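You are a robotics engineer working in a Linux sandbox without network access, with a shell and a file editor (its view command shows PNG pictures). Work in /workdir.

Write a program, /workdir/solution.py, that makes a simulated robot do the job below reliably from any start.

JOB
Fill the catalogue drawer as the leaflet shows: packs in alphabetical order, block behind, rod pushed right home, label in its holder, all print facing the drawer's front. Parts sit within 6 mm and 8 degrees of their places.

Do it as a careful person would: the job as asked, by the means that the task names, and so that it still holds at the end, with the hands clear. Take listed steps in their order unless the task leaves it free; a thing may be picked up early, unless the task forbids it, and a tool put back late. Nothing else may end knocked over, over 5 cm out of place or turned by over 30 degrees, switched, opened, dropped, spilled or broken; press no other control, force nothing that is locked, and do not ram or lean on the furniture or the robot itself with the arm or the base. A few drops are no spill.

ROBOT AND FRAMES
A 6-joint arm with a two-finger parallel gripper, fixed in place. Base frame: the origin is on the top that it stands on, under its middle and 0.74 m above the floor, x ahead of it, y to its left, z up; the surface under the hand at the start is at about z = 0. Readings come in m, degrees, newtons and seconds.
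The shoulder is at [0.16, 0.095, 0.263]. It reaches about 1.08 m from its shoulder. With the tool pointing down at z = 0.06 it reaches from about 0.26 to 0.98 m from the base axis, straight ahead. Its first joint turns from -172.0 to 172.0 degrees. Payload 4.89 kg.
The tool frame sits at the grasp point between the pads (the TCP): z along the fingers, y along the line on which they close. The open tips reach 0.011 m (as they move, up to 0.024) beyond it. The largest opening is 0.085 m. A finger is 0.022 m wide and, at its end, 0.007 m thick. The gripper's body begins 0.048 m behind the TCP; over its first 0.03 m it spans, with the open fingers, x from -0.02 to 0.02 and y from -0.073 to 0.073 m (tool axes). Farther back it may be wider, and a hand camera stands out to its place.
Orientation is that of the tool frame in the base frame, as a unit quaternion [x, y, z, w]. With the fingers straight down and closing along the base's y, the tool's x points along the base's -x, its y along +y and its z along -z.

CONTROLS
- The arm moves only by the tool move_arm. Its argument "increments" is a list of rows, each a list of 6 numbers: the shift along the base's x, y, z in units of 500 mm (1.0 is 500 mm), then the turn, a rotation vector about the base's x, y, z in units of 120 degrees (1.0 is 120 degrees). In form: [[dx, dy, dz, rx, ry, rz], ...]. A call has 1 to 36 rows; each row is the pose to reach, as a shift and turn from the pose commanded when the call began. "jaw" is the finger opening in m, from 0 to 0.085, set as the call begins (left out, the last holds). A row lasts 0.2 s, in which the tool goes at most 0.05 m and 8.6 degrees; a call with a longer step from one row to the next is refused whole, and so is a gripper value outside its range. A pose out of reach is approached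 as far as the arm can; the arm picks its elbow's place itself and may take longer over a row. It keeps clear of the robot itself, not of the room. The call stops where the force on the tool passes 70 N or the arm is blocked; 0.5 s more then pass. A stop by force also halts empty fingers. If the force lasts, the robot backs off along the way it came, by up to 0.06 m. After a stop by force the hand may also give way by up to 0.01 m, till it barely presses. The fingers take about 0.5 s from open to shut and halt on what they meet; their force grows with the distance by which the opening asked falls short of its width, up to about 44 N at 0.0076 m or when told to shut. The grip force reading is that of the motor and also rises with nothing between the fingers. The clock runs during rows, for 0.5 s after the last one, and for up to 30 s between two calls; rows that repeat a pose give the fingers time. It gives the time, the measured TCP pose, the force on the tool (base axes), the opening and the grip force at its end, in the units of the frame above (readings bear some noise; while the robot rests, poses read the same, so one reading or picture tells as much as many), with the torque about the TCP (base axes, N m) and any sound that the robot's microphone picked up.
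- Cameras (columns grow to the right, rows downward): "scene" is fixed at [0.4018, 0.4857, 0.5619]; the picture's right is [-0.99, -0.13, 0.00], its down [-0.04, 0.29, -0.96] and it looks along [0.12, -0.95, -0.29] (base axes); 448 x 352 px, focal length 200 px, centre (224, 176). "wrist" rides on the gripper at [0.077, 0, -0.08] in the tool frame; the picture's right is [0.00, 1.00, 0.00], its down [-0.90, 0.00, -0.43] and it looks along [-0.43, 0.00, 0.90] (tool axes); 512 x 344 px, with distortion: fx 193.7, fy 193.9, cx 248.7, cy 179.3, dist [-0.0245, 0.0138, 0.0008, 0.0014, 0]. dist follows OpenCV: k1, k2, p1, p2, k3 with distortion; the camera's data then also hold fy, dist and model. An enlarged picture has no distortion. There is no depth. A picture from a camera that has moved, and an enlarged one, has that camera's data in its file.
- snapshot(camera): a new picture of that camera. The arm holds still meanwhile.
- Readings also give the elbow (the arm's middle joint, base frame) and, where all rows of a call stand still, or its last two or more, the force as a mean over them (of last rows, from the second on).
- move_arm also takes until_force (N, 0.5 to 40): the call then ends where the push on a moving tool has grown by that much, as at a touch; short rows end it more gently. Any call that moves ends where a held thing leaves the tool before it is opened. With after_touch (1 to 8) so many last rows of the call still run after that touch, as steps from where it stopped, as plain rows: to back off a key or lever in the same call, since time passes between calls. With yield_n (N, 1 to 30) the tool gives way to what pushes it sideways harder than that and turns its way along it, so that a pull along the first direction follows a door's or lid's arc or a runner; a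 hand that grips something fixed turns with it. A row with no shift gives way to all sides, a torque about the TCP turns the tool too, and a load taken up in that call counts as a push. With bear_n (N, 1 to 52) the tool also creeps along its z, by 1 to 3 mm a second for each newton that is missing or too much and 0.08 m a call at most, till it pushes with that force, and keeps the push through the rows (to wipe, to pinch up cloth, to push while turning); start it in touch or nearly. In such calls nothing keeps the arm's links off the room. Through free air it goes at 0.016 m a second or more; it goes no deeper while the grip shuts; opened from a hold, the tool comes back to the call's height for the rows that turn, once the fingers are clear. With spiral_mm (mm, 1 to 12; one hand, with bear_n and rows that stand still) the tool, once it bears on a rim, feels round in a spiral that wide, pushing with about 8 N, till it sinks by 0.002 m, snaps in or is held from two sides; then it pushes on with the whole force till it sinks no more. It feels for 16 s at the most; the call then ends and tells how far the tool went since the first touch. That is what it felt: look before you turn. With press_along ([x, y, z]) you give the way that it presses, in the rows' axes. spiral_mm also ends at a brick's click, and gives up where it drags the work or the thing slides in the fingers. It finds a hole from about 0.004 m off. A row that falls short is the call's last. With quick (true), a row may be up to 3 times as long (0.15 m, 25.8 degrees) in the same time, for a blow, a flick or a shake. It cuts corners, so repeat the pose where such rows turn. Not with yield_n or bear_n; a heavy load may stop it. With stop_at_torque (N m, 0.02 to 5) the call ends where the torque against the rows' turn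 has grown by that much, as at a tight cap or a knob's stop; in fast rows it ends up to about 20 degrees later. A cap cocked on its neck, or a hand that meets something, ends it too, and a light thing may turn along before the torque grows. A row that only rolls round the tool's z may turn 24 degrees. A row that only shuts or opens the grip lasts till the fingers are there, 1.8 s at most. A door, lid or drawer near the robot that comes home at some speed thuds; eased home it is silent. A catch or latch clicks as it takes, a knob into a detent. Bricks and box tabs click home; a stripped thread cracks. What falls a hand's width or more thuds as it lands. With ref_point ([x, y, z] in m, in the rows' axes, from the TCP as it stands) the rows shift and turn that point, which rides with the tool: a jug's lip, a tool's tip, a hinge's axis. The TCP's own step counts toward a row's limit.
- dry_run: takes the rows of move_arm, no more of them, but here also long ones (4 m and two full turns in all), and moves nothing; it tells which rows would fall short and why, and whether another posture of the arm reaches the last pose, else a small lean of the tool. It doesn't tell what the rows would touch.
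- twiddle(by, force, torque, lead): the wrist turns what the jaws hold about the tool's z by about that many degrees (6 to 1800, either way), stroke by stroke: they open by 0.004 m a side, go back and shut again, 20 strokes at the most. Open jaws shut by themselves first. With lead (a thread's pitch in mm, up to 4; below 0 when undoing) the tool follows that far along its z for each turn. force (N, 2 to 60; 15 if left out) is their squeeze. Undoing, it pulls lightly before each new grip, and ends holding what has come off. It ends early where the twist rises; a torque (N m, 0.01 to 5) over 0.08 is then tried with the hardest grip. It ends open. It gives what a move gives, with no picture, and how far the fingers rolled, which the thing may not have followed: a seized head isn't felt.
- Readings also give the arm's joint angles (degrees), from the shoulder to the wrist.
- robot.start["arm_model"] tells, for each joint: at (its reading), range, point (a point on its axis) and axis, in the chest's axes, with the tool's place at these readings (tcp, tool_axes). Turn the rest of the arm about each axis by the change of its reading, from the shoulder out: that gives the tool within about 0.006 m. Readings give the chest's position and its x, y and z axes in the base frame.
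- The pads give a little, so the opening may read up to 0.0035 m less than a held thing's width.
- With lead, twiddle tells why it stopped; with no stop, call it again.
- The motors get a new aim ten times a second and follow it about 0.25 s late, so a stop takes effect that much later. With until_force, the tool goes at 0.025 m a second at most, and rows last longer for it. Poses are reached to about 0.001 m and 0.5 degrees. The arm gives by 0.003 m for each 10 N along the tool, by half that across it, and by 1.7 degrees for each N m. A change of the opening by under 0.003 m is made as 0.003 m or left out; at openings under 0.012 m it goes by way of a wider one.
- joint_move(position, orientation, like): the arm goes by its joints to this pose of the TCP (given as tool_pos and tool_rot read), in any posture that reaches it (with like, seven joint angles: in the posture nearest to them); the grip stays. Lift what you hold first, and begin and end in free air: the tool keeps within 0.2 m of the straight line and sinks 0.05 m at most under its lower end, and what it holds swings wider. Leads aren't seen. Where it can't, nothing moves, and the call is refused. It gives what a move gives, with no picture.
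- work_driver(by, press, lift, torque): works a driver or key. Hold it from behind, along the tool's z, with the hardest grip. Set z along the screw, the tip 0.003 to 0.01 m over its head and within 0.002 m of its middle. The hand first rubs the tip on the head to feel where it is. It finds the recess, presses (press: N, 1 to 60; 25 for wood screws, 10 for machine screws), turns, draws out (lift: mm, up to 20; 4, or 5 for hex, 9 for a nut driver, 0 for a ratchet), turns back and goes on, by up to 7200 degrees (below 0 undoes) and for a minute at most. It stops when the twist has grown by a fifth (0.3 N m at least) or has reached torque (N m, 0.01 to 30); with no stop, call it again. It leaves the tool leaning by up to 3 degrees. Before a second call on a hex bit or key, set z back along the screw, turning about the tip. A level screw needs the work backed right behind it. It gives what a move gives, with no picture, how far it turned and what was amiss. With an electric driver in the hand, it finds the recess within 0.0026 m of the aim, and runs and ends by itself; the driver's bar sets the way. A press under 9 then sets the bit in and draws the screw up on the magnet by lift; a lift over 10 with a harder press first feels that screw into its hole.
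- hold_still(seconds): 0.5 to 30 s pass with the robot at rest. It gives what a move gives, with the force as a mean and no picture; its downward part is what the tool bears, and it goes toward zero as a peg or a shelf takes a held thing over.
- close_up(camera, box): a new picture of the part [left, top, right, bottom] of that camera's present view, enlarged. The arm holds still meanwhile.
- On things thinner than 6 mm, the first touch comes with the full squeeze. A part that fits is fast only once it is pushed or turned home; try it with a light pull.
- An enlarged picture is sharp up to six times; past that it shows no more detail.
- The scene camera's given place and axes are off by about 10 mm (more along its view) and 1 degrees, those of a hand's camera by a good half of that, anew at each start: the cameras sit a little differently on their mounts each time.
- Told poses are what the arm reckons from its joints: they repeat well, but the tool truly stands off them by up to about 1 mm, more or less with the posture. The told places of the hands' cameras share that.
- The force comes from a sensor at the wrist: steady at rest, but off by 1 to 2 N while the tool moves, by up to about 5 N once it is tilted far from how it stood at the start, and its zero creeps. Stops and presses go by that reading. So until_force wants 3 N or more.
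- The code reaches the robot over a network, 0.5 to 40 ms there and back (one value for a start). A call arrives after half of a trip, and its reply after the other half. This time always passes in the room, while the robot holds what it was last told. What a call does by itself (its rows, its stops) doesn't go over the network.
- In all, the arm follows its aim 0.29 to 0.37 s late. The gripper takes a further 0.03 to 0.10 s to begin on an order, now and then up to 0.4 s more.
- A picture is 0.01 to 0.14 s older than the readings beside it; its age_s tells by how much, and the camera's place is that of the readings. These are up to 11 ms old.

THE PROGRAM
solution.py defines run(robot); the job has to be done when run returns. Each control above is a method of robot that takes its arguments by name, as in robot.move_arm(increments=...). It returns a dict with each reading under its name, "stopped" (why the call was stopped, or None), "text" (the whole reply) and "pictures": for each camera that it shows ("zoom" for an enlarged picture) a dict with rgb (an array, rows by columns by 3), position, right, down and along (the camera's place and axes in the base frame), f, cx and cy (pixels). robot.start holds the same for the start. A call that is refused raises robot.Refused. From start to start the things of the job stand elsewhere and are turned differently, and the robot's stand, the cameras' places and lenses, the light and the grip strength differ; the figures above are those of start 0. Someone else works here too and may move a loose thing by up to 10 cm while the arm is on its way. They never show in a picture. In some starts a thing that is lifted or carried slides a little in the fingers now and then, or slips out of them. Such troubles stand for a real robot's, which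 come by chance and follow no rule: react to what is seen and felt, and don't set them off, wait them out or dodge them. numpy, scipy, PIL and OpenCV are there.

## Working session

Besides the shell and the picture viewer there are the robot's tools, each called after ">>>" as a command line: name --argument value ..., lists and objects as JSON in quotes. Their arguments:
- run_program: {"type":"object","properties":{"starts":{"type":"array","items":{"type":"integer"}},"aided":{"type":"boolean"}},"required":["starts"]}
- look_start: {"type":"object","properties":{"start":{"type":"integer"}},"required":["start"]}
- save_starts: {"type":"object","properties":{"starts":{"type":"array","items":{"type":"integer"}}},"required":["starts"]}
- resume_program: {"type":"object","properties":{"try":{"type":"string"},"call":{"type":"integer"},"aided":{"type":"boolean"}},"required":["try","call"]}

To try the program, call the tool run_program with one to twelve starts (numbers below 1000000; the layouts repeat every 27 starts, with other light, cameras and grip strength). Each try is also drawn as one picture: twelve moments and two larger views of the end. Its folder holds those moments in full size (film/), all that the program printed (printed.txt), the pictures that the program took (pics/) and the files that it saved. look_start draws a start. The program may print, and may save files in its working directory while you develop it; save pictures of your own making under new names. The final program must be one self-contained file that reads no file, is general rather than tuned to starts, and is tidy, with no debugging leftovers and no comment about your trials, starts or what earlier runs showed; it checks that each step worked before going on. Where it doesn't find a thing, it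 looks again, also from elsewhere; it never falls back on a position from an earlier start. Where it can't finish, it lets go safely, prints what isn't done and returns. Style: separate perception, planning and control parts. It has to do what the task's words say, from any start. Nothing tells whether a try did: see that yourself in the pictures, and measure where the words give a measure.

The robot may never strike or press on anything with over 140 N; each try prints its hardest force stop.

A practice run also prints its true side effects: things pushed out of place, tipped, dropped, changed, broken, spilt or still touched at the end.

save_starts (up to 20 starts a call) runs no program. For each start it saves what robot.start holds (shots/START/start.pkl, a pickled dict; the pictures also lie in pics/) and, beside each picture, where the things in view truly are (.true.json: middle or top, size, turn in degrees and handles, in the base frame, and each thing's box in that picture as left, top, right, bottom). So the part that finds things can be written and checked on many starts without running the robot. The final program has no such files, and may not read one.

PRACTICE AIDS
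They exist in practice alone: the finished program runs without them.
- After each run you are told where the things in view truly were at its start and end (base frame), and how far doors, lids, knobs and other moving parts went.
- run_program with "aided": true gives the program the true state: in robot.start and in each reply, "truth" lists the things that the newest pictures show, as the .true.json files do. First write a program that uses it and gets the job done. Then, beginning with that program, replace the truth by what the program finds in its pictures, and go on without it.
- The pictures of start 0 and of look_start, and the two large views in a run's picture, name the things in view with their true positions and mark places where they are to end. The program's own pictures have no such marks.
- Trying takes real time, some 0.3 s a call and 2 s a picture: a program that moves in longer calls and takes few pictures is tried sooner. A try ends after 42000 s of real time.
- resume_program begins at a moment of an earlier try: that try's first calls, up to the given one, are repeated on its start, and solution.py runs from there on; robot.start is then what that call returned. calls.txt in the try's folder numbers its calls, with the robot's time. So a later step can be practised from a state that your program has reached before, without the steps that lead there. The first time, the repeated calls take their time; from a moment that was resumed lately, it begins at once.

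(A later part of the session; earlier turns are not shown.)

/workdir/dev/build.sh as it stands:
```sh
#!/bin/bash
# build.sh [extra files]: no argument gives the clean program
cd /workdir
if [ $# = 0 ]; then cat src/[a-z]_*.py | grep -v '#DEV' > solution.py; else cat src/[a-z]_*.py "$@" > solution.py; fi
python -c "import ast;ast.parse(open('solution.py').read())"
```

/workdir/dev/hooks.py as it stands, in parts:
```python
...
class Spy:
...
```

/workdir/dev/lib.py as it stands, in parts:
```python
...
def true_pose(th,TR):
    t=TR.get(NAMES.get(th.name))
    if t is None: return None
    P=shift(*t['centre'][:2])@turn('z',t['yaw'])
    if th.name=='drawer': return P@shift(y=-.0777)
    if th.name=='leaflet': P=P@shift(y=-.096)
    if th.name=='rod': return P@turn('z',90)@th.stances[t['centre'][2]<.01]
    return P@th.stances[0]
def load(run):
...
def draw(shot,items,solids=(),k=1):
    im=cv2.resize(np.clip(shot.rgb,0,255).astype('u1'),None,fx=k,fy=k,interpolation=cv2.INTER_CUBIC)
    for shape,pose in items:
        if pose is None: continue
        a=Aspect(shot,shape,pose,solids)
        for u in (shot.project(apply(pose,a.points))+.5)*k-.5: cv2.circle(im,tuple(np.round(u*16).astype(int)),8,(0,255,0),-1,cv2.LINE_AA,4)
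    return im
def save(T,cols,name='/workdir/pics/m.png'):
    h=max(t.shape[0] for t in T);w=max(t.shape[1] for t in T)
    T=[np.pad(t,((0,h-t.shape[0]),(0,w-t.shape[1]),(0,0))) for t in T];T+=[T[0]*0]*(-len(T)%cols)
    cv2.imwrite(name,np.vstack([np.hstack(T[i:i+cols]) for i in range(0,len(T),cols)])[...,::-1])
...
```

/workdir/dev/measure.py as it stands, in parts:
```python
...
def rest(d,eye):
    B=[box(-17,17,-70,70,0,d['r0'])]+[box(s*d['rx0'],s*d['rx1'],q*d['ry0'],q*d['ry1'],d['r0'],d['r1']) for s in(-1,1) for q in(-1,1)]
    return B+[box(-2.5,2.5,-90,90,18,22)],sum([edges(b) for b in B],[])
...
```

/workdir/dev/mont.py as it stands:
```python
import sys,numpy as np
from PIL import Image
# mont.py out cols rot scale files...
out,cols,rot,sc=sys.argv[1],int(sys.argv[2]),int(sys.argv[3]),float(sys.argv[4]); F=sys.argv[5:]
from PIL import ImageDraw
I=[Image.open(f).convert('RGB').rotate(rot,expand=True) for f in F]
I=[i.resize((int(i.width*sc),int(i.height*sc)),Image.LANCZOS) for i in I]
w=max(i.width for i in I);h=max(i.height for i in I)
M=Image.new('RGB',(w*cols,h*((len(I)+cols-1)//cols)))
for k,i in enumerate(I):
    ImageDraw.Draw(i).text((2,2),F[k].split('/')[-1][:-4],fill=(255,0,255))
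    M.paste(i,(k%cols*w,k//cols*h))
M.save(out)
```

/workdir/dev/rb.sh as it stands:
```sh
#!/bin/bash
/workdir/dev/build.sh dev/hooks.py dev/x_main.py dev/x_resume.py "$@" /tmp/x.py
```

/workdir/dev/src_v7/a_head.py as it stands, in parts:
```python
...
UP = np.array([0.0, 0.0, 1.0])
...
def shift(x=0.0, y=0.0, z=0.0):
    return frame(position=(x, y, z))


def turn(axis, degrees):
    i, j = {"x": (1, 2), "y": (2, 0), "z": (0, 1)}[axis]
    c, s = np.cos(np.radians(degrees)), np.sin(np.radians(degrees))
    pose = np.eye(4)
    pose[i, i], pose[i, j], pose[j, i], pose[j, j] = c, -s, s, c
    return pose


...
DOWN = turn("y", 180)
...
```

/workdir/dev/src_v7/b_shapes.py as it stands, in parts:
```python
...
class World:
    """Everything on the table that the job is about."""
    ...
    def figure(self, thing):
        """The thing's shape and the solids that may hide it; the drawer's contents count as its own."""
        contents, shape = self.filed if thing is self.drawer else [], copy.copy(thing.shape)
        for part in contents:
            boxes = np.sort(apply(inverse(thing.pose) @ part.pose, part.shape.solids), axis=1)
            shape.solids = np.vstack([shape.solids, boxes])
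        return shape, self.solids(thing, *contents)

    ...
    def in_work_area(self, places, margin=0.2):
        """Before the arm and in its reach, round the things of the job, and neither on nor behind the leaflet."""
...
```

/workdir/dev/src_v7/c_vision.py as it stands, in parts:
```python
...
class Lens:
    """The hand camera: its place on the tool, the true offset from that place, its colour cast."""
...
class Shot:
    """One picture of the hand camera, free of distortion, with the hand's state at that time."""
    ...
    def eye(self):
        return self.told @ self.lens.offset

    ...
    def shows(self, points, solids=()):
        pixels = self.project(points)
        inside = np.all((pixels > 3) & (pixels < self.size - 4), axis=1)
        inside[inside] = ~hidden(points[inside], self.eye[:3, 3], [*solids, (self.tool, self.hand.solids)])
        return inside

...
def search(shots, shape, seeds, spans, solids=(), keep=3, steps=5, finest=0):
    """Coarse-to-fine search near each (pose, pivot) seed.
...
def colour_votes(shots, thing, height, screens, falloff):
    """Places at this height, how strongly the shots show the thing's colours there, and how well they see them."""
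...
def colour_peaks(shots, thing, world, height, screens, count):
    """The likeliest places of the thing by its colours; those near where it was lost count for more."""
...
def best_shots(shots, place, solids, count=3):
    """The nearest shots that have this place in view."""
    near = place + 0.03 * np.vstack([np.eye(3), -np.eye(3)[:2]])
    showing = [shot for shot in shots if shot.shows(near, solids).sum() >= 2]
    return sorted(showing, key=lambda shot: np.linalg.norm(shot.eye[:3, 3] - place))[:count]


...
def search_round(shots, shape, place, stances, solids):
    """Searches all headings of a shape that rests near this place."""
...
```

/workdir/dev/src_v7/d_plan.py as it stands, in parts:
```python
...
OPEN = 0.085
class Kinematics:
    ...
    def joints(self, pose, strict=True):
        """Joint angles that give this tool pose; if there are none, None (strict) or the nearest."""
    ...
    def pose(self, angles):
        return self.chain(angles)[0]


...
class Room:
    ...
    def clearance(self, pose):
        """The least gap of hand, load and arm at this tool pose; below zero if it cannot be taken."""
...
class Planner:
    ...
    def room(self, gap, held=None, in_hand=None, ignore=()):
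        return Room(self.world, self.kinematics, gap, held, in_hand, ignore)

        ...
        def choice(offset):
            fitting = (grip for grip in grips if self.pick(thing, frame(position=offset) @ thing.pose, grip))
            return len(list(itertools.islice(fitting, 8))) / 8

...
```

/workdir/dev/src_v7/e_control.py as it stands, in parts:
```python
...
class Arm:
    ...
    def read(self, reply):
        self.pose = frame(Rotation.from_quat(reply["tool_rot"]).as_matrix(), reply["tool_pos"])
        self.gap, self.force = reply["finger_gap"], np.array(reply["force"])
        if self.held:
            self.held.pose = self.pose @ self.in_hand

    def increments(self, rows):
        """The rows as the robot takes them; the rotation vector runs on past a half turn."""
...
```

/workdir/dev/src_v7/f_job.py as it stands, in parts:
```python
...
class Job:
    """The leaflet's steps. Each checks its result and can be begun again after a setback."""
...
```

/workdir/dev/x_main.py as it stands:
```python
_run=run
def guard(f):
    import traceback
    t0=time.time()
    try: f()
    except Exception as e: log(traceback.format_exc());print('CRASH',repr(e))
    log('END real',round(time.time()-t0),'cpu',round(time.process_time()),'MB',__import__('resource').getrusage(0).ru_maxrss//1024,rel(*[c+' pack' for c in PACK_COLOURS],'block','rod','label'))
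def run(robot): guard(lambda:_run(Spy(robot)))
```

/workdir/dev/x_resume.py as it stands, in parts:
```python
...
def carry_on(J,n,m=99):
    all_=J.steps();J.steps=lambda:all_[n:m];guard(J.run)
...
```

```bash
cd /workdir && cat src/c_vision.py
```

```text
# ============================================================================
# Perception
# ============================================================================

# Mean and spread of log brightness, log red/green and log blue/green, against the table's.
MATERIALS = {
    "table": ((-0.10, 0.00, 0.00), (0.30, 0.025, 0.04)),
    "grey": ((-0.40, -0.12, 0.22), (0.70, 0.035, 0.05)),
    "red": ((-0.55, 0.62, 0.06), (0.35, 0.14, 0.06)),
    "yellow": ((-0.15, 0.05, -0.68), (0.40, 0.04, 0.17)),
    "green": ((-0.35, -0.55, -0.23), (0.25, 0.12, 0.06)),
    "blue": ((-0.85, -0.37, 0.54), (0.40, 0.10, 0.11)),
    "purple": ((-0.38, 0.23, 0.66), (0.35, 0.07, 0.14)),
    "cards": ((0.27, -0.07, 0.06), (0.22, 0.02, 0.03)),
    "paper": ((0.28, -0.09, 0.13), (0.22, 0.025, 0.04)),
    "walnut": ((-0.95, 0.16, 0.03), (0.30, 0.08, 0.06)),
    "brass": ((-0.65, 0.18, -0.60), (0.55, 0.10, 0.25)),
    "front": ((-0.45, 0.25, -0.27), (0.22, 0.04, 0.07)),
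    "oak": ((-0.12, 0.09, -0.10), (0.28, 0.03, 0.04)),
    "brown": ((-0.87, 0.18, -0.12), (0.33, 0.045, 0.075)),
}
MATERIAL_INDEX = {name: index for index, name in enumerate([*MATERIALS, "no brass", "pale"])}
DIRECTIONS = 12
NEAR_TIE = 0.015  # a difference in likeness that tells nothing

# Ways to slip between the pads: the spans of a twist with z downward, search steps, and a bonus for the likely ones.
PART_SLIPS = (((0.003, 0.001, 0.0012, 0, 0.015, 0.008), 4, 0.06), ((0.002, 0.001, 0.009, 0, 0.012, 0.008), 8, 0.05),
              ((0.002, 0.001, 0.0045, 0.15, 0, 0), 6, 0), ((0.012, 0.001, 0.009, 0, 0.25, 0.008), 12, 0))
ROD_SLIPS = (((0.0015, 0.001, 0.0012, 0, 0.015, 0.008), 4, 0.14), ((0.0015, 0.001, 0.003, 0, 0.15, 0.008), 12, 0.07),
             ((0.012, 0.001, 0.001, 0, 0.15, 0.008), 12, 0))


def hidden(points, eye, solids):
    """Which of the points lie behind one of the boxes, seen from the eye."""
    covered = np.zeros(len(points), bool)
    for pose, boxes in solids:
        back = inverse(pose)
        origin = apply(back, eye)
        rate = 1 / (apply(back, points) - origin + 1e-12)[:, None, :]
        near, far = (boxes[:, 0] + 1e-4 - origin) * rate, (boxes[:, 1] - 1e-4 - origin) * rate
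        enter, leave = np.minimum(near, far).max(2), np.maximum(near, far).min(2)
        covered |= (np.maximum(enter, 0) < np.minimum(leave, 1)).any(1)
    return covered


class Lens:
    """The hand camera: its place on the tool, the true offset from that place, its colour cast."""

    def __init__(self, picture, tool):
        self.f, self.centre = picture["f"], np.array([picture["cx"], picture["cy"]])
        self.size = np.array(picture["rgb"].shape[1::-1])
        self.mounts = [inverse(tool) @ self.told_pose(picture)]
        self.offset = np.eye(4)
        self.table_tone = np.zeros(3)

    @staticmethod
    def told_pose(picture):
        axes = np.array([picture["right"], picture["down"], picture["along"]]).T
        return frame(Rotation.from_matrix(axes).as_matrix(), picture["position"])

    @property
    def mount(self):
        return from_twist(np.mean([to_twist(mount) for mount in self.mounts[-12:]], axis=0)) @ self.offset

    def window(self, tool, points, border=0.012):
        """The part of the camera's view that holds these points, as a box for a close-up."""
        local = apply(inverse(tool @ self.mount), points)
        depth = np.maximum(local[:, 2:], 0.02)
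        pixels = local[:, :2] / depth * self.f + self.centre
        low = np.clip((pixels - border * self.f / depth).min(0), 0, self.size)
        high = np.clip((pixels + border * self.f / depth).max(0), 0, self.size)
        half = self.size / 2 * np.clip(((high - low) / self.size).max(), 0.25, 1)
        middle = np.clip((low + high) / 2, half, self.size - half)
        return [int(round(value)) for value in np.r_[middle - half, middle + half]]

    def learn_table(self, shots):
        """The table is the commonest warm colour in view."""
        tones = np.vstack([shot.tone[::4, ::4].reshape(-1, 3) for shot in shots])
        tones = tones[tones[:, 0] > np.percentile(tones[:, 0], 35)]
        warmth = tones[:, 1] - tones[:, 2]
        self.table_tone = np.median(tones[warmth > np.mean(np.percentile(warmth, [4, 90]))], axis=0)


class Shot:
    """One picture of the hand camera, free of distortion, with the hand's state at that time."""

    def __init__(self, picture, lens, tool, gap):
        self.lens, self.told, self.tool = lens, lens.told_pose(picture), tool
        self.hand = hand_shape(gap)
        self.f, self.centre = picture["f"], np.array([picture["cx"], picture["cy"]]) - 0.5
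        rgb = np.asarray(picture["rgb"], np.float32)
        self.size = np.array(rgb.shape[1::-1])
        if picture.get("dist") is not None:
            given = np.array([[self.f, 0, self.centre[0]], [0, picture["fy"], self.centre[1]], [0, 0, 1]])
            square = given.copy()
            square[1, 1] = self.f
            maps = cv2.initUndistortRectifyMap(given, np.array(picture["dist"], float), None, square,
                                               tuple(self.size.tolist()), cv2.CV_32FC1)
            rgb = cv2.remap(rgb, *maps, cv2.INTER_CUBIC, borderMode=cv2.BORDER_REPLICATE).clip(0)
        self.rgb = cv2.GaussianBlur(rgb, (0, 0), 0.6)
        self.tone = self.tone_of(self.rgb)
        self._distances = self._beliefs = None

    @staticmethod
    def tone_of(rgb):
        red, green, blue = np.moveaxis(np.log(rgb + 8), -1, 0)
        return np.stack([(red + green + blue) / 3, red - green, blue - green], axis=-1)

    @property
    def eye(self):
        return self.told @ self.lens.offset

    def project(self, points):
        local = apply(inverse(self.eye), points)
        return local[..., :2] / np.maximum(local[..., 2:], 1e-3) * self.f + self.centre

    def shows(self, points, solids=()):
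        pixels = self.project(points)
        inside = np.all((pixels > 3) & (pixels < self.size - 4), axis=1)
        inside[inside] = ~hidden(points[inside], self.eye[:3, 3], [*solids, (self.tool, self.hand.solids)])
        return inside

    def mask(self, solids):
        """1 where the picture shows neither the hand nor one of the boxes."""
        free = np.ones(self.size[::-1], np.float32)
        for pose, boxes in [*solids, (self.tool, self.hand.solids)]:
            for box in boxes:
                corners = apply(pose, list(itertools.product(*box.T)))
                corners[:, 2] = corners[:, 2].clip(0)
                if apply(inverse(self.eye), corners)[:, 2].min() > 0.01:
                    cv2.fillConvexPoly(free, cv2.convexHull(np.int32(self.project(corners).round())), 0)
        return cv2.erode(free, np.ones((3, 3)))

    @property
    def distances(self):
        """For each edge direction, how many pixels away the nearest such edge is."""
        if self._distances is None:
            tone = cv2.GaussianBlur(self.tone, (0, 0), 0.7) * np.float32([1, 1.6, 1.3])
            across, down = cv2.Scharr(tone, -1, 1, 0) / 32, cv2.Scharr(tone, -1, 0, 1) / 32
            xx, yy, xy = (across ** 2).sum(2), (down ** 2).sum(2), (across * down).sum(2)
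            angle = 0.5 * np.arctan2(cv2.blur(2 * xy, (3, 3)), cv2.blur(xx - yy, (3, 3)))
            strength = np.sqrt(xx + yy)
            grain = cv2.medianBlur(np.clip(strength * 4000, 0, 255).astype(np.uint8), 31) / 4000
            strength = np.minimum(1000 * strength / np.clip(2 * grain, 0.012, 0.035), 30000)
            edges = cv2.Canny((strength * np.cos(angle)).astype(np.int16), (strength * np.sin(angle)).astype(np.int16),
                              1000, 1900, L2gradient=True) > 0
            turns = np.arange(DIRECTIONS) * np.pi / DIRECTIONS
            self._distances = np.array([
                cv2.distanceTransform(np.uint8(~(edges & (np.abs(np.sin(angle - a)) < 0.3))), cv2.DIST_L2, 3).clip(0, 1000)
                for a in turns], np.float16)
        return self._distances

    @property
    def beliefs(self):
        """For each material, how well each pixel's colour agrees with it, from 0 to 1."""
        if self._beliefs is None:
            tone = self.tone - self.lens.table_tone.astype(np.float32)
            odds = np.array([(1 + (((tone - np.float32(mean)) / np.float32(spread)) ** 2).sum(2) / 6) ** -4.5
                             / np.float32(np.prod(spread)) for mean, spread in MATERIALS.values()])
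            beliefs = np.sqrt(odds / odds.max(0))
            brass, cards, paper = (beliefs[MATERIAL_INDEX[name]] for name in ("brass", "cards", "paper"))
            self._beliefs = np.array([*beliefs, 1 - brass, np.maximum(cards, paper)], np.float16)
        return self._beliefs


class HandShot(Shot):
    """The mean of shots from several places, in which the hand alone stays sharp."""

    def __init__(self, shots):
        vars(self).update(vars(shots[0]), _distances=None, _beliefs=None)
        self.rgb = np.mean([shot.rgb for shot in shots], axis=0)
        self.tone = self.tone_of(self.rgb)
        self.pads, self.hand = self.hand, Shape(1)  # here the hand is the subject, and hides nothing


class Aspect:
    """What one shot can show of a shape near a given pose."""

    def __init__(self, shot, shape, pose, solids, most=None):
        self.shot = shot
        eye = apply(inverse(pose), shot.eye[:3, 3])
        outward = unit(np.cross(shape.tangents, shape.points - eye))
        points = shape.points + outward * shape.radii[:, None]
        solids = [*solids, (pose, shape.solids)]
        chosen = np.arange(len(points))[::1 + len(points) // (3 * most) if most else 1]
        self.least = 0.12 * len(chosen)  # a shape that is all but hidden must not score on a few points
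        chosen = chosen[shot.shows(apply(pose, points[chosen]), solids)]
        self.points, self.tangents, self.glossy = points[chosen], shape.tangents[chosen], shape.glossy[chosen]
        self.weights = np.linalg.norm(np.cross(self.tangents, unit(self.points - eye)), axis=1)
        seen = shot.shows(apply(pose, shape.spots), solids)
        if shape.is_sheet and abs(unit(eye - shape.middle)[1]) < 0.15:
            seen &= shape.spots[:, 1] == 0
        self.spots = shape.spots[seen]
        self.materials = np.array([MATERIAL_INDEX[name] for name in shape.materials], int)[seen]
        self.scale = shot.f / np.linalg.norm(eye - shape.middle)

    def _pixels(self, views, points):
        local = views[:, :3, :3] @ points.T + views[:, :3, 3:]
        return local[:, :2] / np.maximum(local[:, 2:], 1e-3) * self.shot.f + self.shot.centre[:, None]

    def _cells(self, pixels):
        cells = np.clip(pixels + 0.5, 0, self.shot.size[:, None] - 1).astype(int)
        return cells[:, 1], cells[:, 0]

    def tally(self, poses, tolerance):
        """For each pose: the sums of agreement with the picture's edges and with its colours."""
        views = inverse(self.shot.eye) @ poses
        pixels = self._pixels(views, self.points)
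        run = self._pixels(views, self.points + MM * self.tangents) - pixels
        direction = np.rint(np.arctan2(run[:, 0], -run[:, 1]) / np.pi * DIRECTIONS).astype(int) % DIRECTIONS
        distance = self.shot.distances[(direction, *self._cells(pixels))].astype(float)
        edges = np.maximum(0, 1 - distance / (2 + tolerance * self.scale)) @ self.weights
        colours = self.shot.beliefs[(self.materials, *self._cells(self._pixels(views, self.spots)))].sum(1, float)
        return np.array([edges, colours])

    def measure(self, pose, reach):
        """For each outline point: the way in pixels to the nearest edge, its weight, its rate per twist."""
        view = inverse(self.shot.eye) @ pose
        local = apply(view, self.points)
        pixels = self._pixels(view[None], self.points)[0].T
        along = unit(self._pixels(view[None], self.points + 0.1 * MM * self.tangents)[0].T - pixels)
        normal = along[:, ::-1] * (1, -1)
        steps = np.arange(-np.ceil(reach) - 1.5, np.ceil(reach) + 1.6, 0.5)
        grid = (pixels[:, None, None] + normal[:, None, None] * steps[:, None, None]
                + along[:, None, None] * np.linspace(-2.4, 2.4, 5)[:, None]).reshape(len(pixels), -1, 2)
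        strip = cv2.remap(self.shot.rgb, grid.astype(np.float32), None, cv2.INTER_CUBIC, borderMode=cv2.BORDER_REPLICATE)
        strip = strip.reshape(len(pixels), len(steps), -1, 3).mean(2).clip(0)
        plain = np.linalg.norm(strip[:, 2:] - strip[:, :-2], axis=2) / (strip.mean((1, 2))[:, None] + 40)
        tone = Shot.tone_of(strip)
        tinted = np.linalg.norm((tone[:, 2:] - tone[:, :-2])[..., 1:], axis=2)
        slope = np.where(self.glossy[:, None], tinted, plain)
        before, here, after = slope[:, :-2], slope[:, 1:-1], slope[:, 2:]
        offsets = steps[2:-2] + np.clip(0.25 * (after - before) / (2 * here - before - after + 1e-9), -0.25, 0.25)
        firmness = here ** 2 / (here ** 2 + 0.04 ** 2 + (0.25 * slope.max(1, keepdims=True)) ** 2)
        merit = ((here >= before) & (here > after)) * firmness * np.exp(-1.5 * (offsets / reach) ** 2)
        rows, best = np.arange(len(pixels)), merit.argmax(1)
        pull = np.c_[normal, -(normal * local[:, :2]).sum(1) / local[:, 2]] * (self.shot.f / local[:, 2:])
        pull = pull @ view[:3, :3]
        return offsets[rows, best], merit[rows, best] * self.weights, np.c_[pull, np.cross(self.points, pull)]


def agreement(aspects, poses, tolerance):
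    """From 0 to 1, how well the shape at each pose explains the shots."""
    edges, colours = sum(aspect.tally(poses, tolerance) for aspect in aspects)
    edges = edges / (np.sum([(aspect.weights.sum(), aspect.least) for aspect in aspects], axis=0).max() + 4)
    spots = sum(len(aspect.spots) for aspect in aspects)
    return edges * (0.25 + 0.75 * (colours + 0.5) / (spots + 1))


def likeness(shots, shape, pose, solids=(), tolerance=0):
    return agreement([Aspect(shot, shape, pose, solids) for shot in shots], pose[None], tolerance)[0]


def is_mistaken(shots, thing, pose, solids):
    """Whether one of the thing's rivals explains the shots better at this pose."""
    scores = [max(likeness(shots, other.shape, pose @ half, solids, MM) for half in (np.eye(4), *other.lookalikes))
              for other in (thing, *thing.rivals)]
    return max(scores) > scores[0] + NEAR_TIE


def search(shots, shape, seeds, spans, solids=(), keep=3, steps=5, finest=0):
    """Coarse-to-fine search near each (pose, pivot) seed.

    spans tell how far the pose may be off, as a twist about the pivot, a frame on the shape.
    Returns the best (agreement, pose, pivot) of the most promising seeds, best first.
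    """
    spans = np.array(spans, float)
    lever = np.r_[1, 1, 1, [shape.radius] * 3]
    first = max((spans * lever).max() / steps, 0.4 * MM)
    counts = np.ceil(spans * lever / first - 1e-9).astype(int)
    grid = np.array(list(itertools.product(*[range(-n, n + 1) for n in counts]))) * spans / np.maximum(counts, 1)
    around = np.array(list(itertools.product(*[(-1, 0, 1) if n else (0,) for n in counts]))) / lever

    def rank(aspects, pose, pivot, twists, tolerance):
        moves = np.tile(np.eye(4), (len(twists), 1, 1))
        moves[:, :3, :3], moves[:, :3, 3] = Rotation.from_rotvec(twists[:, 3:]).as_matrix(), twists[:, :3]
        poses = pose @ pivot @ moves @ inverse(pivot)
        scores = np.concatenate([agreement(aspects, poses[at:at + 400], tolerance) for at in range(0, len(poses), 400)])
        order = np.argsort(-scores)[:3 * steps]
        return scores[order[0]], poses[order[0]], twists[order]

    def aspects_at(pose, most):
        return [Aspect(shot, shape, pose, solids, most) for shot in shots]

    rough = [(*rank(aspects_at(pose, 70), pose, pivot, grid, first), pose, pivot) for pose, pivot in seeds]
    found = []
    for _, best, twists, pose, pivot in sorted(rough, key=lambda entry: -entry[0])[:keep]:
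        aspects, step = aspects_at(best, 200), first
        while step > max(finest, 0.8 / max(aspect.scale for aspect in aspects)):
            step /= 2
            twists = np.unique((twists[:, None] + around * step).reshape(-1, 6).round(7), axis=0)
            _, best, twists = rank(aspects, pose, pivot, twists, step)
        found.append((likeness(shots, shape, best, solids), best, pivot))
    return sorted(found, key=lambda entry: -entry[0])


def evidence(shot, shape, pose, solids, reach):
    """Normal equations for a twist of the pose that lays the outline on the shot's edges."""
    aspect = Aspect(shot, shape, pose, solids)
    if not len(aspect.points):
        return np.zeros((6, 6)), np.zeros(6)
    offsets, weights, rates = aspect.measure(pose, reach)
    weighted = rates.T * weights / 0.6 ** 2
    return weighted @ rates, weighted @ offsets


def refine(shots, shape, pose, pivot, spreads, solids=()):
    """The pose to a fraction of a pixel; spreads bound each part of a twist about the pivot."""
    carry = adjoint(pivot) * np.array(spreads)
    total = np.zeros(6)
    for reach in (3.0, 2.5, 2.0, 1.5, 1.5, 1.2, 1.2):
        parts = [evidence(shot, shape, pose, solids, reach) for shot in shots]
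        matrix, vector = sum(part[0] for part in parts), sum(part[1] for part in parts)
        step = np.linalg.solve(carry.T @ matrix @ carry + np.eye(6), carry.T @ vector - total)
        total += step
        pose = pose @ pivot @ from_twist(step * spreads) @ inverse(pivot)
    return pose


def fit_in_hand(shots, shape, in_hand, slips):
    """How the shape sits in the tool frame after the slip that explains the shots best, and how well it does."""
    tool, fits = shots[0].tool, []
    pivot = inverse(in_hand) @ shift(z=0.018) @ turn("y", bearing(-tool[2, [2, 0]]))
    for spans, steps, favour in slips:
        pose = search(shots, shape, [(tool @ in_hand, pivot)], spans, steps=steps)[0][1]
        pose = refine(shots, shape, pose, pivot, [0.002, 0.0005, 0.001, 0.005, 0.01, 0.005])
        fits.append((inverse(tool) @ pose, likeness(shots, shape, pose), favour))
    return max(fits, key=lambda fit: fit[1] + fit[2])[:2]


def on_table(way, angle):
    return np.array([way, way, 0, 0, 0, np.radians(angle)])


def calibrate_on_fingers(shot):
    """Shifts the camera on its mount till the pads are seen where they are."""
    seen = search([shot], shot.pads, [(shot.tool, np.eye(4))], [0.022, 0.016, 0.028, 0, 0, 0], steps=12)[0][1]
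    seen = refine([shot], shot.pads, seen, np.eye(4), [0.01] * 3 + [0.005] * 3)
    shot.lens.offset = inverse(shot.told) @ shot.tool @ inverse(seen) @ shot.eye


def calibrate_on_thing(fingers, shots, shape, pose, solids):
    """Sets the camera's offset so that a thing is seen at one place on the table from all sides.

    Returns that pose, or None if the shots do not agree on one.
    """
    lens, links, pivot = fingers.lens, [], frame(position=shape.middle)

    def link(shot, figure, seen, screens, play):
        middle = frame(position=figure.middle)
        seen = refine([shot], figure, seen, middle, [0.004] * 3 + [0.015] * 3, screens)
        weight = evidence(shot, figure, seen, screens, 1.2)[0]
        slack = adjoint(middle) * np.repeat(play, 3)
        links.append((shot, inverse(shot.eye) @ seen, np.linalg.solve(np.eye(6) + weight @ slack @ slack.T, weight)))
        return likeness([shot], figure, seen, screens)

    link(fingers, fingers.pads, fingers.tool, (), (0.2 * MM, 0.01))
    for shot in shots:
        seen = search([shot], shape, [(pose, pivot)], [0.012, 0.012, 0.004, 0, 0, 0.04], solids)[0][1]
        if link(shot, shape, seen, solids, (0.4 * MM, 0.002)) < 0.25:
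            return None
    spreads = np.array([0.01] * 3 + [0.012] * 3 + [0.1, 0.1, 0.0005, 0.001, 0.001, 1])
    offset, total = lens.offset, np.r_[to_twist(lens.offset), np.zeros(6)]
    for softness in (1e6, 1e3, 100, 30, 30, 30):
        matrix, vector = np.diag(spreads ** -2), -total / spreads ** 2
        for shot, view, weight in links:
            rate = np.c_[-adjoint(inverse(view)), np.eye(6) * (shot is not fingers)]
            error = to_twist(inverse(shot.tool if shot is fingers else pose) @ shot.told @ offset @ view)
            weight = weight / (1 + error @ weight @ error / softness)
            matrix, vector = matrix + rate.T @ weight @ rate, vector + rate.T @ weight @ error
        step = np.linalg.solve(matrix, vector)
        offset, pose, total = offset @ from_twist(step[:6]), pose @ from_twist(step[6:]), total + step
    misses = [apply(shot.told @ offset @ view - pose, shape.middle)[:2] for shot, view, _ in links[1:]]
    log('calibration', tw(offset), np.linalg.norm(misses, axis=1) * 1000)  #DEV
    if np.linalg.norm(misses, axis=1).max() > 2.5 * MM:
        return None
    lens.offset = offset
    return pose


def colour_votes(shots, thing, height, screens, falloff):
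    """Places at this height, how strongly the shots show the thing's colours there, and how well they see them."""
    cell, corner, cells = 0.01, np.array([-0.3, -1.15]), (150, 230)
    plane = np.array([[cell, 0, corner[0]], [0, cell, corner[1]], [0, 0, height], [0, 0, 1]])
    places = np.dstack([*np.meshgrid(*map(np.arange, cells)), np.ones(cells[::-1])]) @ plane[:3].T
    votes = voters = 0
    for shot in shots:
        free = shot.mask(screens)
        layers = np.dstack([free] + [free * shot.beliefs[MATERIAL_INDEX[mark]] ** 2 for mark in thing.marks])
        camera = np.array([[shot.f, 0, shot.centre[0]], [0, shot.f, shot.centre[1]], [0, 0, 1]])
        layers = cv2.warpPerspective(cv2.blur(layers, (5, 5)), camera @ inverse(shot.eye)[:3] @ plane, cells,
                                     flags=cv2.WARP_INVERSE_MAP | cv2.INTER_LINEAR)
        layers = cv2.GaussianBlur(layers, (0, 0), (0.01 + thing.shape.radius / 6) / cell)
        local = apply(inverse(shot.eye), places)
        say = layers[..., 0] * (local[..., 2] > 0) * (0.55 / np.linalg.norm(local, axis=2)) ** falloff
        votes += say * np.prod(layers[..., 1:] / (layers[..., :1] + 0.05), axis=2).clip(0) ** (0.5 / len(thing.marks))
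        voters += say
    return places, votes, voters


def colour_peaks(shots, thing, world, height, screens, count):
    """The likeliest places of the thing by its colours; those near where it was lost count for more."""
    places, votes, voters = colour_votes(shots, thing, height, screens, 3)
    score = votes / (voters + 0.3) * world.in_work_area(places)
    if thing.lost_at is not None:
        score /= 1 + np.linalg.norm(places - thing.lost_at, axis=2) / 0.15
    peaks = []
    for _ in range(count):
        peaks.append(places.reshape(-1, 3)[score.argmax()])
        score[np.linalg.norm(places - peaks[-1], axis=2) < 0.03 + 0.4 * thing.shape.radius] = -1
    return peaks


def colour_centre(shots, thing, world, near):
    """The point in space, not far from this one, where all the shots show the thing's colours."""
    layers = [colour_votes(shots, thing, height, (), 0)[:2] for height in np.arange(0, 0.125, 0.01)]
    places, votes = map(np.array, zip(*layers))
    votes *= world.in_work_area(places) & (np.linalg.norm((places - near)[..., :2], axis=-1) < 0.06)
    return places.reshape(-1, 3)[votes.argmax()]


def best_shots(shots, place, solids, count=3):
    """The nearest shots that have this place in view."""
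    near = place + 0.03 * np.vstack([np.eye(3), -np.eye(3)[:2]])
    showing = [shot for shot in shots if shot.shows(near, solids).sum() >= 2]
    return sorted(showing, key=lambda shot: np.linalg.norm(shot.eye[:3, 3] - place))[:count]


def level_pivot(shape, pose):
    """A frame on the shape, at its middle, whose z points up when the shape has this pose."""
    return inverse(pose) @ shift(*apply(pose, shape.middle)) @ turn("z", bearing(pose[:3, 0]))


def search_round(shots, shape, place, stances, solids):
    """Searches all headings of a shape that rests near this place."""
    found = []
    for stance in stances:
        centred = shift(*-apply(stance, shape.middle)[:2]) @ stance
        poses = [shift(*place[:2]) @ turn("z", heading) @ centred for heading in range(0, 360, 30)]
        found += search(shots, shape, [(pose, level_pivot(shape, pose)) for pose in poses],
                        on_table(0.012 + 0.4 * shape.radius, 15), solids, keep=max(5 - len(stances), 2))
    return sorted(found, key=lambda entry: -entry[0])


def search_askew(shots, shape, place, slants, solids):
    """The best poses of a shape near this place or on the table under it, at any of these slants and any heading."""
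    seeds, way = [], 0.012 + 0.35 * shape.radius
    for slant, heading in itertools.product(slants, range(0, 360, 30)):
        pose = turn("z", heading) @ slant @ frame(position=-shape.middle)
        resting = way / 2 - apply(pose, shape.points)[:, 2].min()
        for height in (resting, place[2])[:2 if place[2] > resting + way / 3 else 1]:
            seeds.append((shift(*place[:2], height) @ pose, level_pivot(shape, pose)))
    found = search(shots, shape, seeds, [way, way, way / 2, 0, 0, 0.26], solids, keep=30, steps=3, finest=way / 8)
    return fit_freely(shots, shape, fit_freely(shots, shape, [pose for _, pose, _ in found], solids), solids)


def fit_freely(shots, shape, poses, solids):
    """The best fits near these poses when the shape may lean and rise."""
    rolls = bool(shape.corners[-1, 2] > 0.01)
    spans = np.array([0.008, 0.008, 0.008, 0.16 * rolls, 0.16, 0.16])
    seeds = [(pose, frame(position=shape.middle)) for pose in poses]
    found = search(shots, shape, seeds, spans, solids, keep=8, steps=2)
    return [refine(shots, shape, pose, pivot, spans / 4 + 1e-5, solids) for _, pose, pivot in found[:4]]


def find(shots, thing, world, stances):
    """Likely poses of a thing that may rest anywhere on the table, the likeliest first."""
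    found, (shape, solids) = [], world.figure(thing)
    for peak in colour_peaks(shots, thing, world, apply(stances[0], shape.middle)[2], solids, max(10 - len(stances), 5)):
        showing = best_shots(shots, peak, solids)
        fits = search_round(showing, shape, peak, stances, solids) if showing else []
        found += [fit for fit in fits if not is_mistaken(showing, thing, fit[1], solids)]
    poses = []
    for _, pose, _ in sorted(found, key=lambda entry: -entry[0]):
        if world.is_plausible(thing, pose) and all(
                np.linalg.norm(apply(pose - other, thing.shape.middle)) > 0.04 for other in poses):
            poses.append(pose)
    return poses


def stripe_shows(shot, pose):
    """Whether the label shows the red stripe of its printed side where this pose has it."""
    if unit(apply(inverse(pose), shot.eye[:3, 3]))[1] > -0.12:
        return False
    grid = np.array([[(x, -1, z) for x in range(-24, 25, 3)] for z in np.arange(24, 33, 0.5)]) * MM
    redness = cv2.remap(shot.tone[..., 1], np.float32(shot.project(apply(pose, grid))), None, cv2.INTER_LINEAR)
    return np.median(redness.max(0)) - shot.lens.table_tone[1] > 0.35
```

```bash
cd /workdir && cat > /tmp/x.py <<'E'
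import re
def run(robot):
    def f():
        R=Spy(robot);J=Job(R);K=J.planner.kinematics;A=J.arm
        g=np.random.default_rng(1);out=[]
        q0=K.joints(A.aim,False)
        while len(out)<420:
            pos=turn('z',-40)[:3,0]*g.uniform(0.2,0.6)+K.shoulder*(1,1,0)+UP*g.uniform(0.03,0.4)
            P=shift(*pos)@turn('z',g.uniform(0,360))@turn('y',g.choice([g.uniform(0,25),g.uniform(20,60)]))@turn('z',g.uniform(0,360))@DOWN
            q=K.joints(P)
            if q is None: continue
            q[0]=-55
            if J.planner.room(OPEN).clearance(K.pose(q))<0.005: continue
            Q=list(np.linspace(q0,q,7)[1:])+[q+np.r_[-2.8*i,0,0,0,0,0] for i in range(1,31)]
            try: t=robot.dry_run(increments=A.increments([K.pose(x) for x in Q]))['text']
            except robot.Refused as e: continue
            out.append((Q,t))
        pickle.dump(out,open('dry.pkl','wb'))
        carry_on(J,0,3)
    guard(f)
E
dev/rb.sh
```

```text
(no output)
```

>>> run_program --starts '[326]' --aided true

```text
start 326: the program ran to its end; ended at 131 s after 503 calls; force stops 0; side effects: none; picture: runs/091_start326/film.png
truly, at the start (base frame, m): oak catalogue drawer middle [0.547, -0.306, 0.048], turned 124.0 degrees; red card pack middle [0.351, -0.339, 0.046], turned -123.0 degrees; yellow card pack middle [0.898, -0.101, 0.046], turned -121.0 degrees; green card pack middle [0.833, -0.442, 0.046], turned 10.0 degrees; blue card pack middle [0.782, -0.228, 0.046], turned 163.0 degrees; purple card pack middle [0.913, -0.356, 0.046], turned -155.0 degrees; follower block middle [0.755, -0.328, 0.048], turned -137.0 degrees; brass card rod middle [0.38, -0.117, 0.02], turned -62.0 degrees; drawer label middle [0.106, -0.279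, 0.022], turned 162.0 degrees; rod rest middle [0.379, -0.118, 0.012], turned -152.0 degrees
truly, at the end (base frame, m): oak catalogue drawer middle [0.547, -0.306, 0.048], turned 124.0 degrees; red card pack middle [0.351, -0.339, 0.046], turned -123.0 degrees; yellow card pack middle [0.898, -0.101, 0.046], turned -121.0 degrees; green card pack middle [0.833, -0.442, 0.046], turned 10.0 degrees; blue card pack middle [0.782, -0.228, 0.046], turned 163.0 degrees; purple card pack middle [0.913, -0.356, 0.046], turned -155.0 degrees; follower block middle [0.755, -0.328, 0.048], turned -137.0 degrees; brass card rod middle [0.38, -0.117, 0.02], turned -62.0 degrees; drawer label middle [0.106, -0.279, 0.022], turned 162.0 degrees; rod rest middle [0.379, -0.118, 0.012], turned -152.0 degrees
The drawer is filled.
```

```bash
cd /workdir && cut -c1-190 runs/091_start326/log.txt | tail -32
```

```text
[0 0] STEP survey cpu 3
[24 54] accept drawer [0.58] [ 547.12 -305.87   48.07] 123.7 T[ 547. -306.   48.] y124.0 t0
[24 54] STEP calibrate cpu 43
[38 73] calibration [-0.12  0.48  3.04  0.17  0.31  0.54] [0.38 0.18 0.19 0.27]
[38 73] STEP take_stock cpu 45
[41 76] accept red pack [0.77 0.62] [ 351.83 -338.54   46.02] -122.8 T[ 351. -339.   46.] y-123.0 t0
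[44 81] accept yellow pack [0.76 0.6 ] [898.67 -99.56  46.02] -121.1 T[ 898. -101.   46.] y-121.0 t0
[47 84] accept green pack [0.75 0.68] [ 833.3  -441.5    46.01] 9.6 T[ 833. -442.   46.] y10.0 t0
[50 88] accept blue pack [0.73 0.58] [ 781.41 -227.38   46.02] 163.2 T[ 782. -228.   46.] y163.0 t0
[53 91] accept purple pack [0.72 0.57] [ 912.95 -356.21   46.  ] -155.2 T[ 913. -356.   46.] y-155.0 t0
[56 95] accept block [0.69] [ 755.87 -327.37   47.79] 42.7 T[ 755. -328.   48.] y-137.0 t0
[59 101] accept rod rest [0.57 0.57 0.13] [ 379.93 -117.62   11.48] 28.0 T[ 379. -118.   12.] y-152.0 t0
[62 106] accept rod [0.46 0.23 0.15] [ 380.52 -117.95   19.99] 27.7 T[ 380. -117.   20.] y-62.0 t0
[65 110] accept label stand [0.42 0.42 0.16] [ 469.11 -366.12    6.35] 123.7 T[ 106. -279.    7.] y162.0 t0
[68 116] REJECT label [0.01 0.   0.  ] [ 471.62 -387.45   22.  ] 113.2 T[ 106. -279.   22.] y162.0 t0
[71 120] REJECT label [0.03 0.03 0.03] [ 441.55 -360.29   22.  ] 126.2 T[ 106. -279.   22.] y162.0 t0
[74 125] REJECT label [0.01 0.01 0.01] [432.64 282.46   1.  ] 95.6 [-0. -1.  0.] T[ 106. -279.   22.] y162.0 t0
[77 126] REJECT label [0.02 0.02 0.01] [388.75 281.97   1.  ] 94.7 [-0. -1.  0.] T[ 106. -279.   22.] y162.0 t0
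[80 129] REJECT label [0.15 0.12 0.06] [477.16 128.     1.  ] -0.0 [-0. -1.  0.] T[ 106. -279.   22.] y162.0 t0
[83 131] REJECT label [0. 0. 0.] [465.09 265.45   1.  ] -99.2 [ 0. -1. -0.] T[ 106. -279.   22.] y162.0 t0
[83 131] STEP withdraw cpu 62
[83 131] END real 118 cpu 62 MB 319 R[ 82.2 258.6  46. ] y113.0 t0 R[ -26.3 -327.9   46. ] y115.0 t0 R[-272.7  -83.4   46. ] y-114.0 t0 R[ -66.7 -160.7   46. ] y39.0 t0 R[-246.1 -197.8   46.
[83 131] END real 180 cpu 62 MB 319 R[ 82.2 258.6  46. ] y113.0 t0 R[ -26.3 -327.9   46. ] y115.0 t0 R[-272.7  -83.4   46. ] y-114.0 t0 R[ -66.7 -160.7   46. ] y39.0 t0 R[-246.1 -197.8   46.
```

```bash
cd /workdir && cat dev/lib.py | head -40; cat dev/t_find.py | head -40; ls runs/091_start326/*.pkl | head -12 | tr '\n' ' '; python dev/mont.py /tmp/a.png 3 0 0.8 runs/091_start326/v065_label_stand.jpg; python - <<'E'
from PIL import Image
import glob
F=sorted(glob.glob('/workdir/runs/091_start326/pics/*_wrist.png'))[1:3]
M=Image.new('RGB',(512*3,344))
M.paste(Image.open('/workdir/runs/091_start326/v065_label_stand.jpg').resize((512,344)),(0,0))
for i,f in enumerate(F): M.paste(Image.open(f),(512*(i+1),0))
M.save('/tmp/a.png')
E
grep -h "accept label stand\|accept rod rest" runs/0[6-8]*/log.txt | python -c "
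import sys,re,numpy as np
R={}
for l in sys.stdin:
    m=re.search(r'accept (.*?) \[(.*?)\] \[(.*?)\].*T\[(.*?)\]',l)
    if not m: continue
    s=float(m[2].split()[0]);e=np.linalg.norm(np.array(m[3].split(),float)-np.array(m[4].split(),float))
    R.setdefault((m[1],e<8),[]).append(s)
for k,v in R.items(): print(k,len(v),np.percentile(v,[0,2,10,50,90,100]))
"
```

```text
import pickle,glob,re,time,os,json
def source(parts):
    return ''.join(open(f).read() for f in sorted(glob.glob('/workdir/src/[%s]_*.py'%parts)))
src=source(os.environ.get('PARTS','abcd'))
if '#MAT#' in src: src=src.replace('#MAT#','\n'.join(f'"{m}":((0,0,0),(1,1,1)),' for m in 'table red yellow green blue purple cards paper walnut brass front oak brown kraft'.split()))
exec(src)
np.set_printoptions(precision=2,suppress=True,linewidth=200)
NAMES={'drawer':'oak catalogue drawer','block':'follower block','rod':'brass card rod','rod rest':'rod rest','label':'drawer label','label stand':'slotted label stand','leaflet':'catalogue leaflet',**{f'{c} pack':f'{c} card pack' for c in PACK_COLOURS}}
def true_pose(th,TR):
    t=TR.get(NAMES.get(th.name))
    if t is None: return None
    P=shift(*t['centre'][:2])@turn('z',t['yaw'])
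    if th.name=='drawer': return P@shift(y=-.0777)
    if th.name=='leaflet': P=P@shift(y=-.096)
    if th.name=='rod': return P@turn('z',90)@th.stances[t['centre'][2]<.01]
    return P@th.stances[0]
def load(run):
    d=pickle.load(open(run+'/data.pkl','rb'));TR={}
    for x in d:
        for t in x['truth']: TR[t['name']]=t
    lens=Lens(d[1]['pic'],d[1]['tool']);S=[]
    for x in d[1:]:
        s=Shot(x['pic'],lens,x['tool'],x['gap']);s.tag=x['tag'];S.append(s);lens.mounts.append(inverse(s.tool)@s.told)
    lens.learn_table([s for s in S if s.tag=='sweep'])
    return lens,S,TR
def tw(P): x=to_twist(P);return np.r_[x[:3]*1000,np.degrees(x[3:])]
def draw(shot,items,solids=(),k=1):
    im=cv2.resize(np.clip(shot.rgb,0,255).astype('u1'),None,fx=k,fy=k,interpolation=cv2.INTER_CUBIC)
    for shape,pose in items:
        if pose is None: continue
        a=Aspect(shot,shape,pose,solids)
        for u in (shot.project(apply(pose,a.points))+.5)*k-.5: cv2.circle(im,tuple(np.round(u*16).astype(int)),8,(0,255,0),-1,cv2.LINE_AA,4)
    return im
def save(T,cols,name='/workdir/pics/m.png'):
    h=max(t.shape[0] for t in T);w=max(t.shape[1] for t in T)
    T=[np.pad(t,((0,h-t.shape[0]),(0,w-t.shape[1]),(0,0))) for t in T];T+=[T[0]*0]*(-len(T)%cols)
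    cv2.imwrite(name,np.vstack([np.hstack(T[i:i+cols]) for i in range(0,len(T),cols)])[...,::-1])
RUNS=['/workdir/runs/007_start0']+[os.path.dirname(f) for f in sorted(glob.glob('/workdir/runs/009*/data.pkl'))]
def layout(k):
    TR={}
exec(open('/workdir/dev/lib.py').read())
import sys
for run in RUNS[int(sys.argv[1])::int(sys.argv[2])]:
    lens,S,TR=load(run);W=World();o=run[-8:];t0=time.time()
    calibrate_on_fingers([s for s in S if s.tag=='fingers'][0]);sw=[s for s in S if s.tag in('sweep','start')]
    for th in W.things[:-1]:
        F=find(sw,th,W,th.stances);P=true_pose(th,TR);th.pose=F[0][1]
        if P is None: o+=' |%s none'%th.name;continue
        def ok(p):
            d,a=apart(P,p)
            if th.name in('block','rod rest','label stand','label'):a=min(a,180-a)
            return d<.012 and a<7
        o+=' |'+th.name[:2]+th.name[-1]+' '+','.join('%d'%(f[0]*100)+'*'*int(ok(f[1])) for f in F[:2 if ok(F[0][1]) else 4])
        if not ok(F[0][1]): o+=' BAD(%d,%d)'%(apart(P,th.pose)[0]*1000,apart(P,th.pose)[1]);th.pose=P
    print(o,round(time.time()-t0),flush=True)
runs/091_start326/dry.pkl runs/091_start326/s003.pkl runs/091_start326/s006.pkl runs/091_start326/s009.pkl runs/091_start326/s012.pkl runs/091_start326/s015.pkl runs/091_start326/s018.pkl runs/091_start326/s021.pkl runs/091_start326/s024.pkl runs/091_start326/s027.pkl runs/091_start326/s030.pkl runs/091_start326/s033.pkl ('rod rest', np.True_) 75 [0.38   0.4248 0.45   0.54   0.59   0.67  ]
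('label stand', np.True_) 76 [0.46 0.51 0.58 0.68 0.77 0.84]
```

View /tmp/a.png

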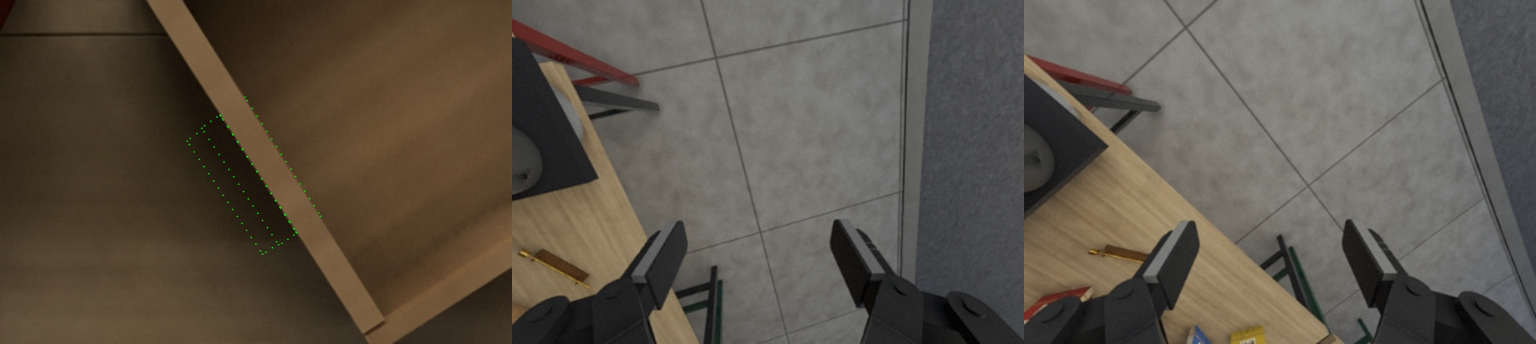

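```bash
cd /workdir && cat > dev/t_stock.py <<'E'
exec(open('/workdir/dev/lib.py').read())
import sys
log=lambda *a:None
def sweep_of(run):
    F=sorted(glob.glob(run+'/s0*.pkl'))[:24]
    if len(F)<22: return None
    D=[pickle.load(open(f,'rb')) for f in F]
    if any(d['pic'].get('dist') is None for d in D[:7]) or D[7]['pic'].get('dist') is not None: return None
    TR={}
    for d in D[::-1]:
        for t in d['truth'] or []: TR[t['name']]=t
    e=D[19];lens=Lens(D[0]['pic'],D[0]['tool']);lens.offset=e['offset'];lens.table_tone=e['tone']
    W=World()
    for t in W.things: t.pose=e['poses'].get(t.name,t.pose)
    for t in (W.rest,W.rod,W.stand,W.label): t.pose=None
    return [Shot(d['pic'],lens,d['tool'],d['gap']) for d in D[:7]],W,TR
if __name__=='__main__':
    S,W,TR=sweep_of(sys.argv[1]);th=W.stand
    for t in (W.rest,W.rod): t.pose=true_pose(t,TR)
    W.rest.pose=W.rest.pose@turn('z',0)
    shape,solids=W.figure(th);P=true_pose(th,TR);print(P[:3,3],W.in_work_area(P[:3,3]))
    places,votes,voters=colour_votes(S,th,.006,solids,3);sc=votes/(voters+.3)
    at=lambda p:np.unravel_index(np.linalg.norm(places-p,axis=2).argmin(),sc.shape)
    print('true',sc[at(P[:3,3])],voters[at(P[:3,3])],[s.shows(P[None,:3,3]+.01,solids)[0] for s in S])
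    for p in colour_peaks(S,th,W,.006,solids,16):
        sh=best_shots(S,p,solids);f=search_round(sh,shape,p,th.stances,solids) if sh else [(0,np.eye(4))]
        print(p*1000,round(sc[at(p)],2),round(voters[at(p)],2),round(f[0][0],2),f[0][1][:2,3]*1000)
    save([draw(s,[(shape,P)],solids) for s in S[-2:]],2,'/tmp/a.png')
E
python dev/t_stock.py runs/091_start326
```

```text
[ 0.11 -0.28  0.  ] True
true 0.44446816328684235 2.665978586182836 [np.False_, np.False_, np.True_, np.True_, np.True_, np.True_, np.True_]
[ 450. -360.    6.] 0.55 1.41 0.32 [ 467.69 -367.46]
[ 110. -270.    6.] 0.45 2.65 0.3 [ 106.43 -278.33]
[ 480. -390.    6.] 0.38 0.76 0.34 [ 466.96 -367.35]
[ 360. -360.    6.] 0.36 1.31 0.2 [ 358.45 -343.02]
[ 590. -390.    6.] 0.33 0.62 0.33 [ 585.56 -387.07]
[ 420. -330.    6.] 0.29 2.1 0.32 [ 452.53 -338.72]
[-110. -610.    6.] 0.23 0.92 0.21 [-129.05 -600.47]
[ 630. -370.    6.] 0.23 0.78 0.31 [ 602.55 -374.85]
[ 550. -410.    6.] 0.22 0.44 0.32 [ 570.91 -390.45]
[ 410. -380.    6.] 0.21 3.07 0.11 [ 437.39 -352.61]
[ 380. -310.    6.] 0.21 0.85 0.37 [ 362.94 -327.65]
[ 140. -300.    6.] 0.2 2.63 0.25 [ 112.61 -278.57]
[  80. -300.    6.] 0.18 2.35 0.3 [ 107.39 -278.57]
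[ 440. -410.    6.] 0.16 2.85 0.12 [ 450.02 -372.59]
[ 330. -390.    6.] 0.16 1.02 0.4 [ 338.97 -364.93]
[  70. -250.    6.] 0.15 1.86 0.23 [  97.39 -275.  ]
```

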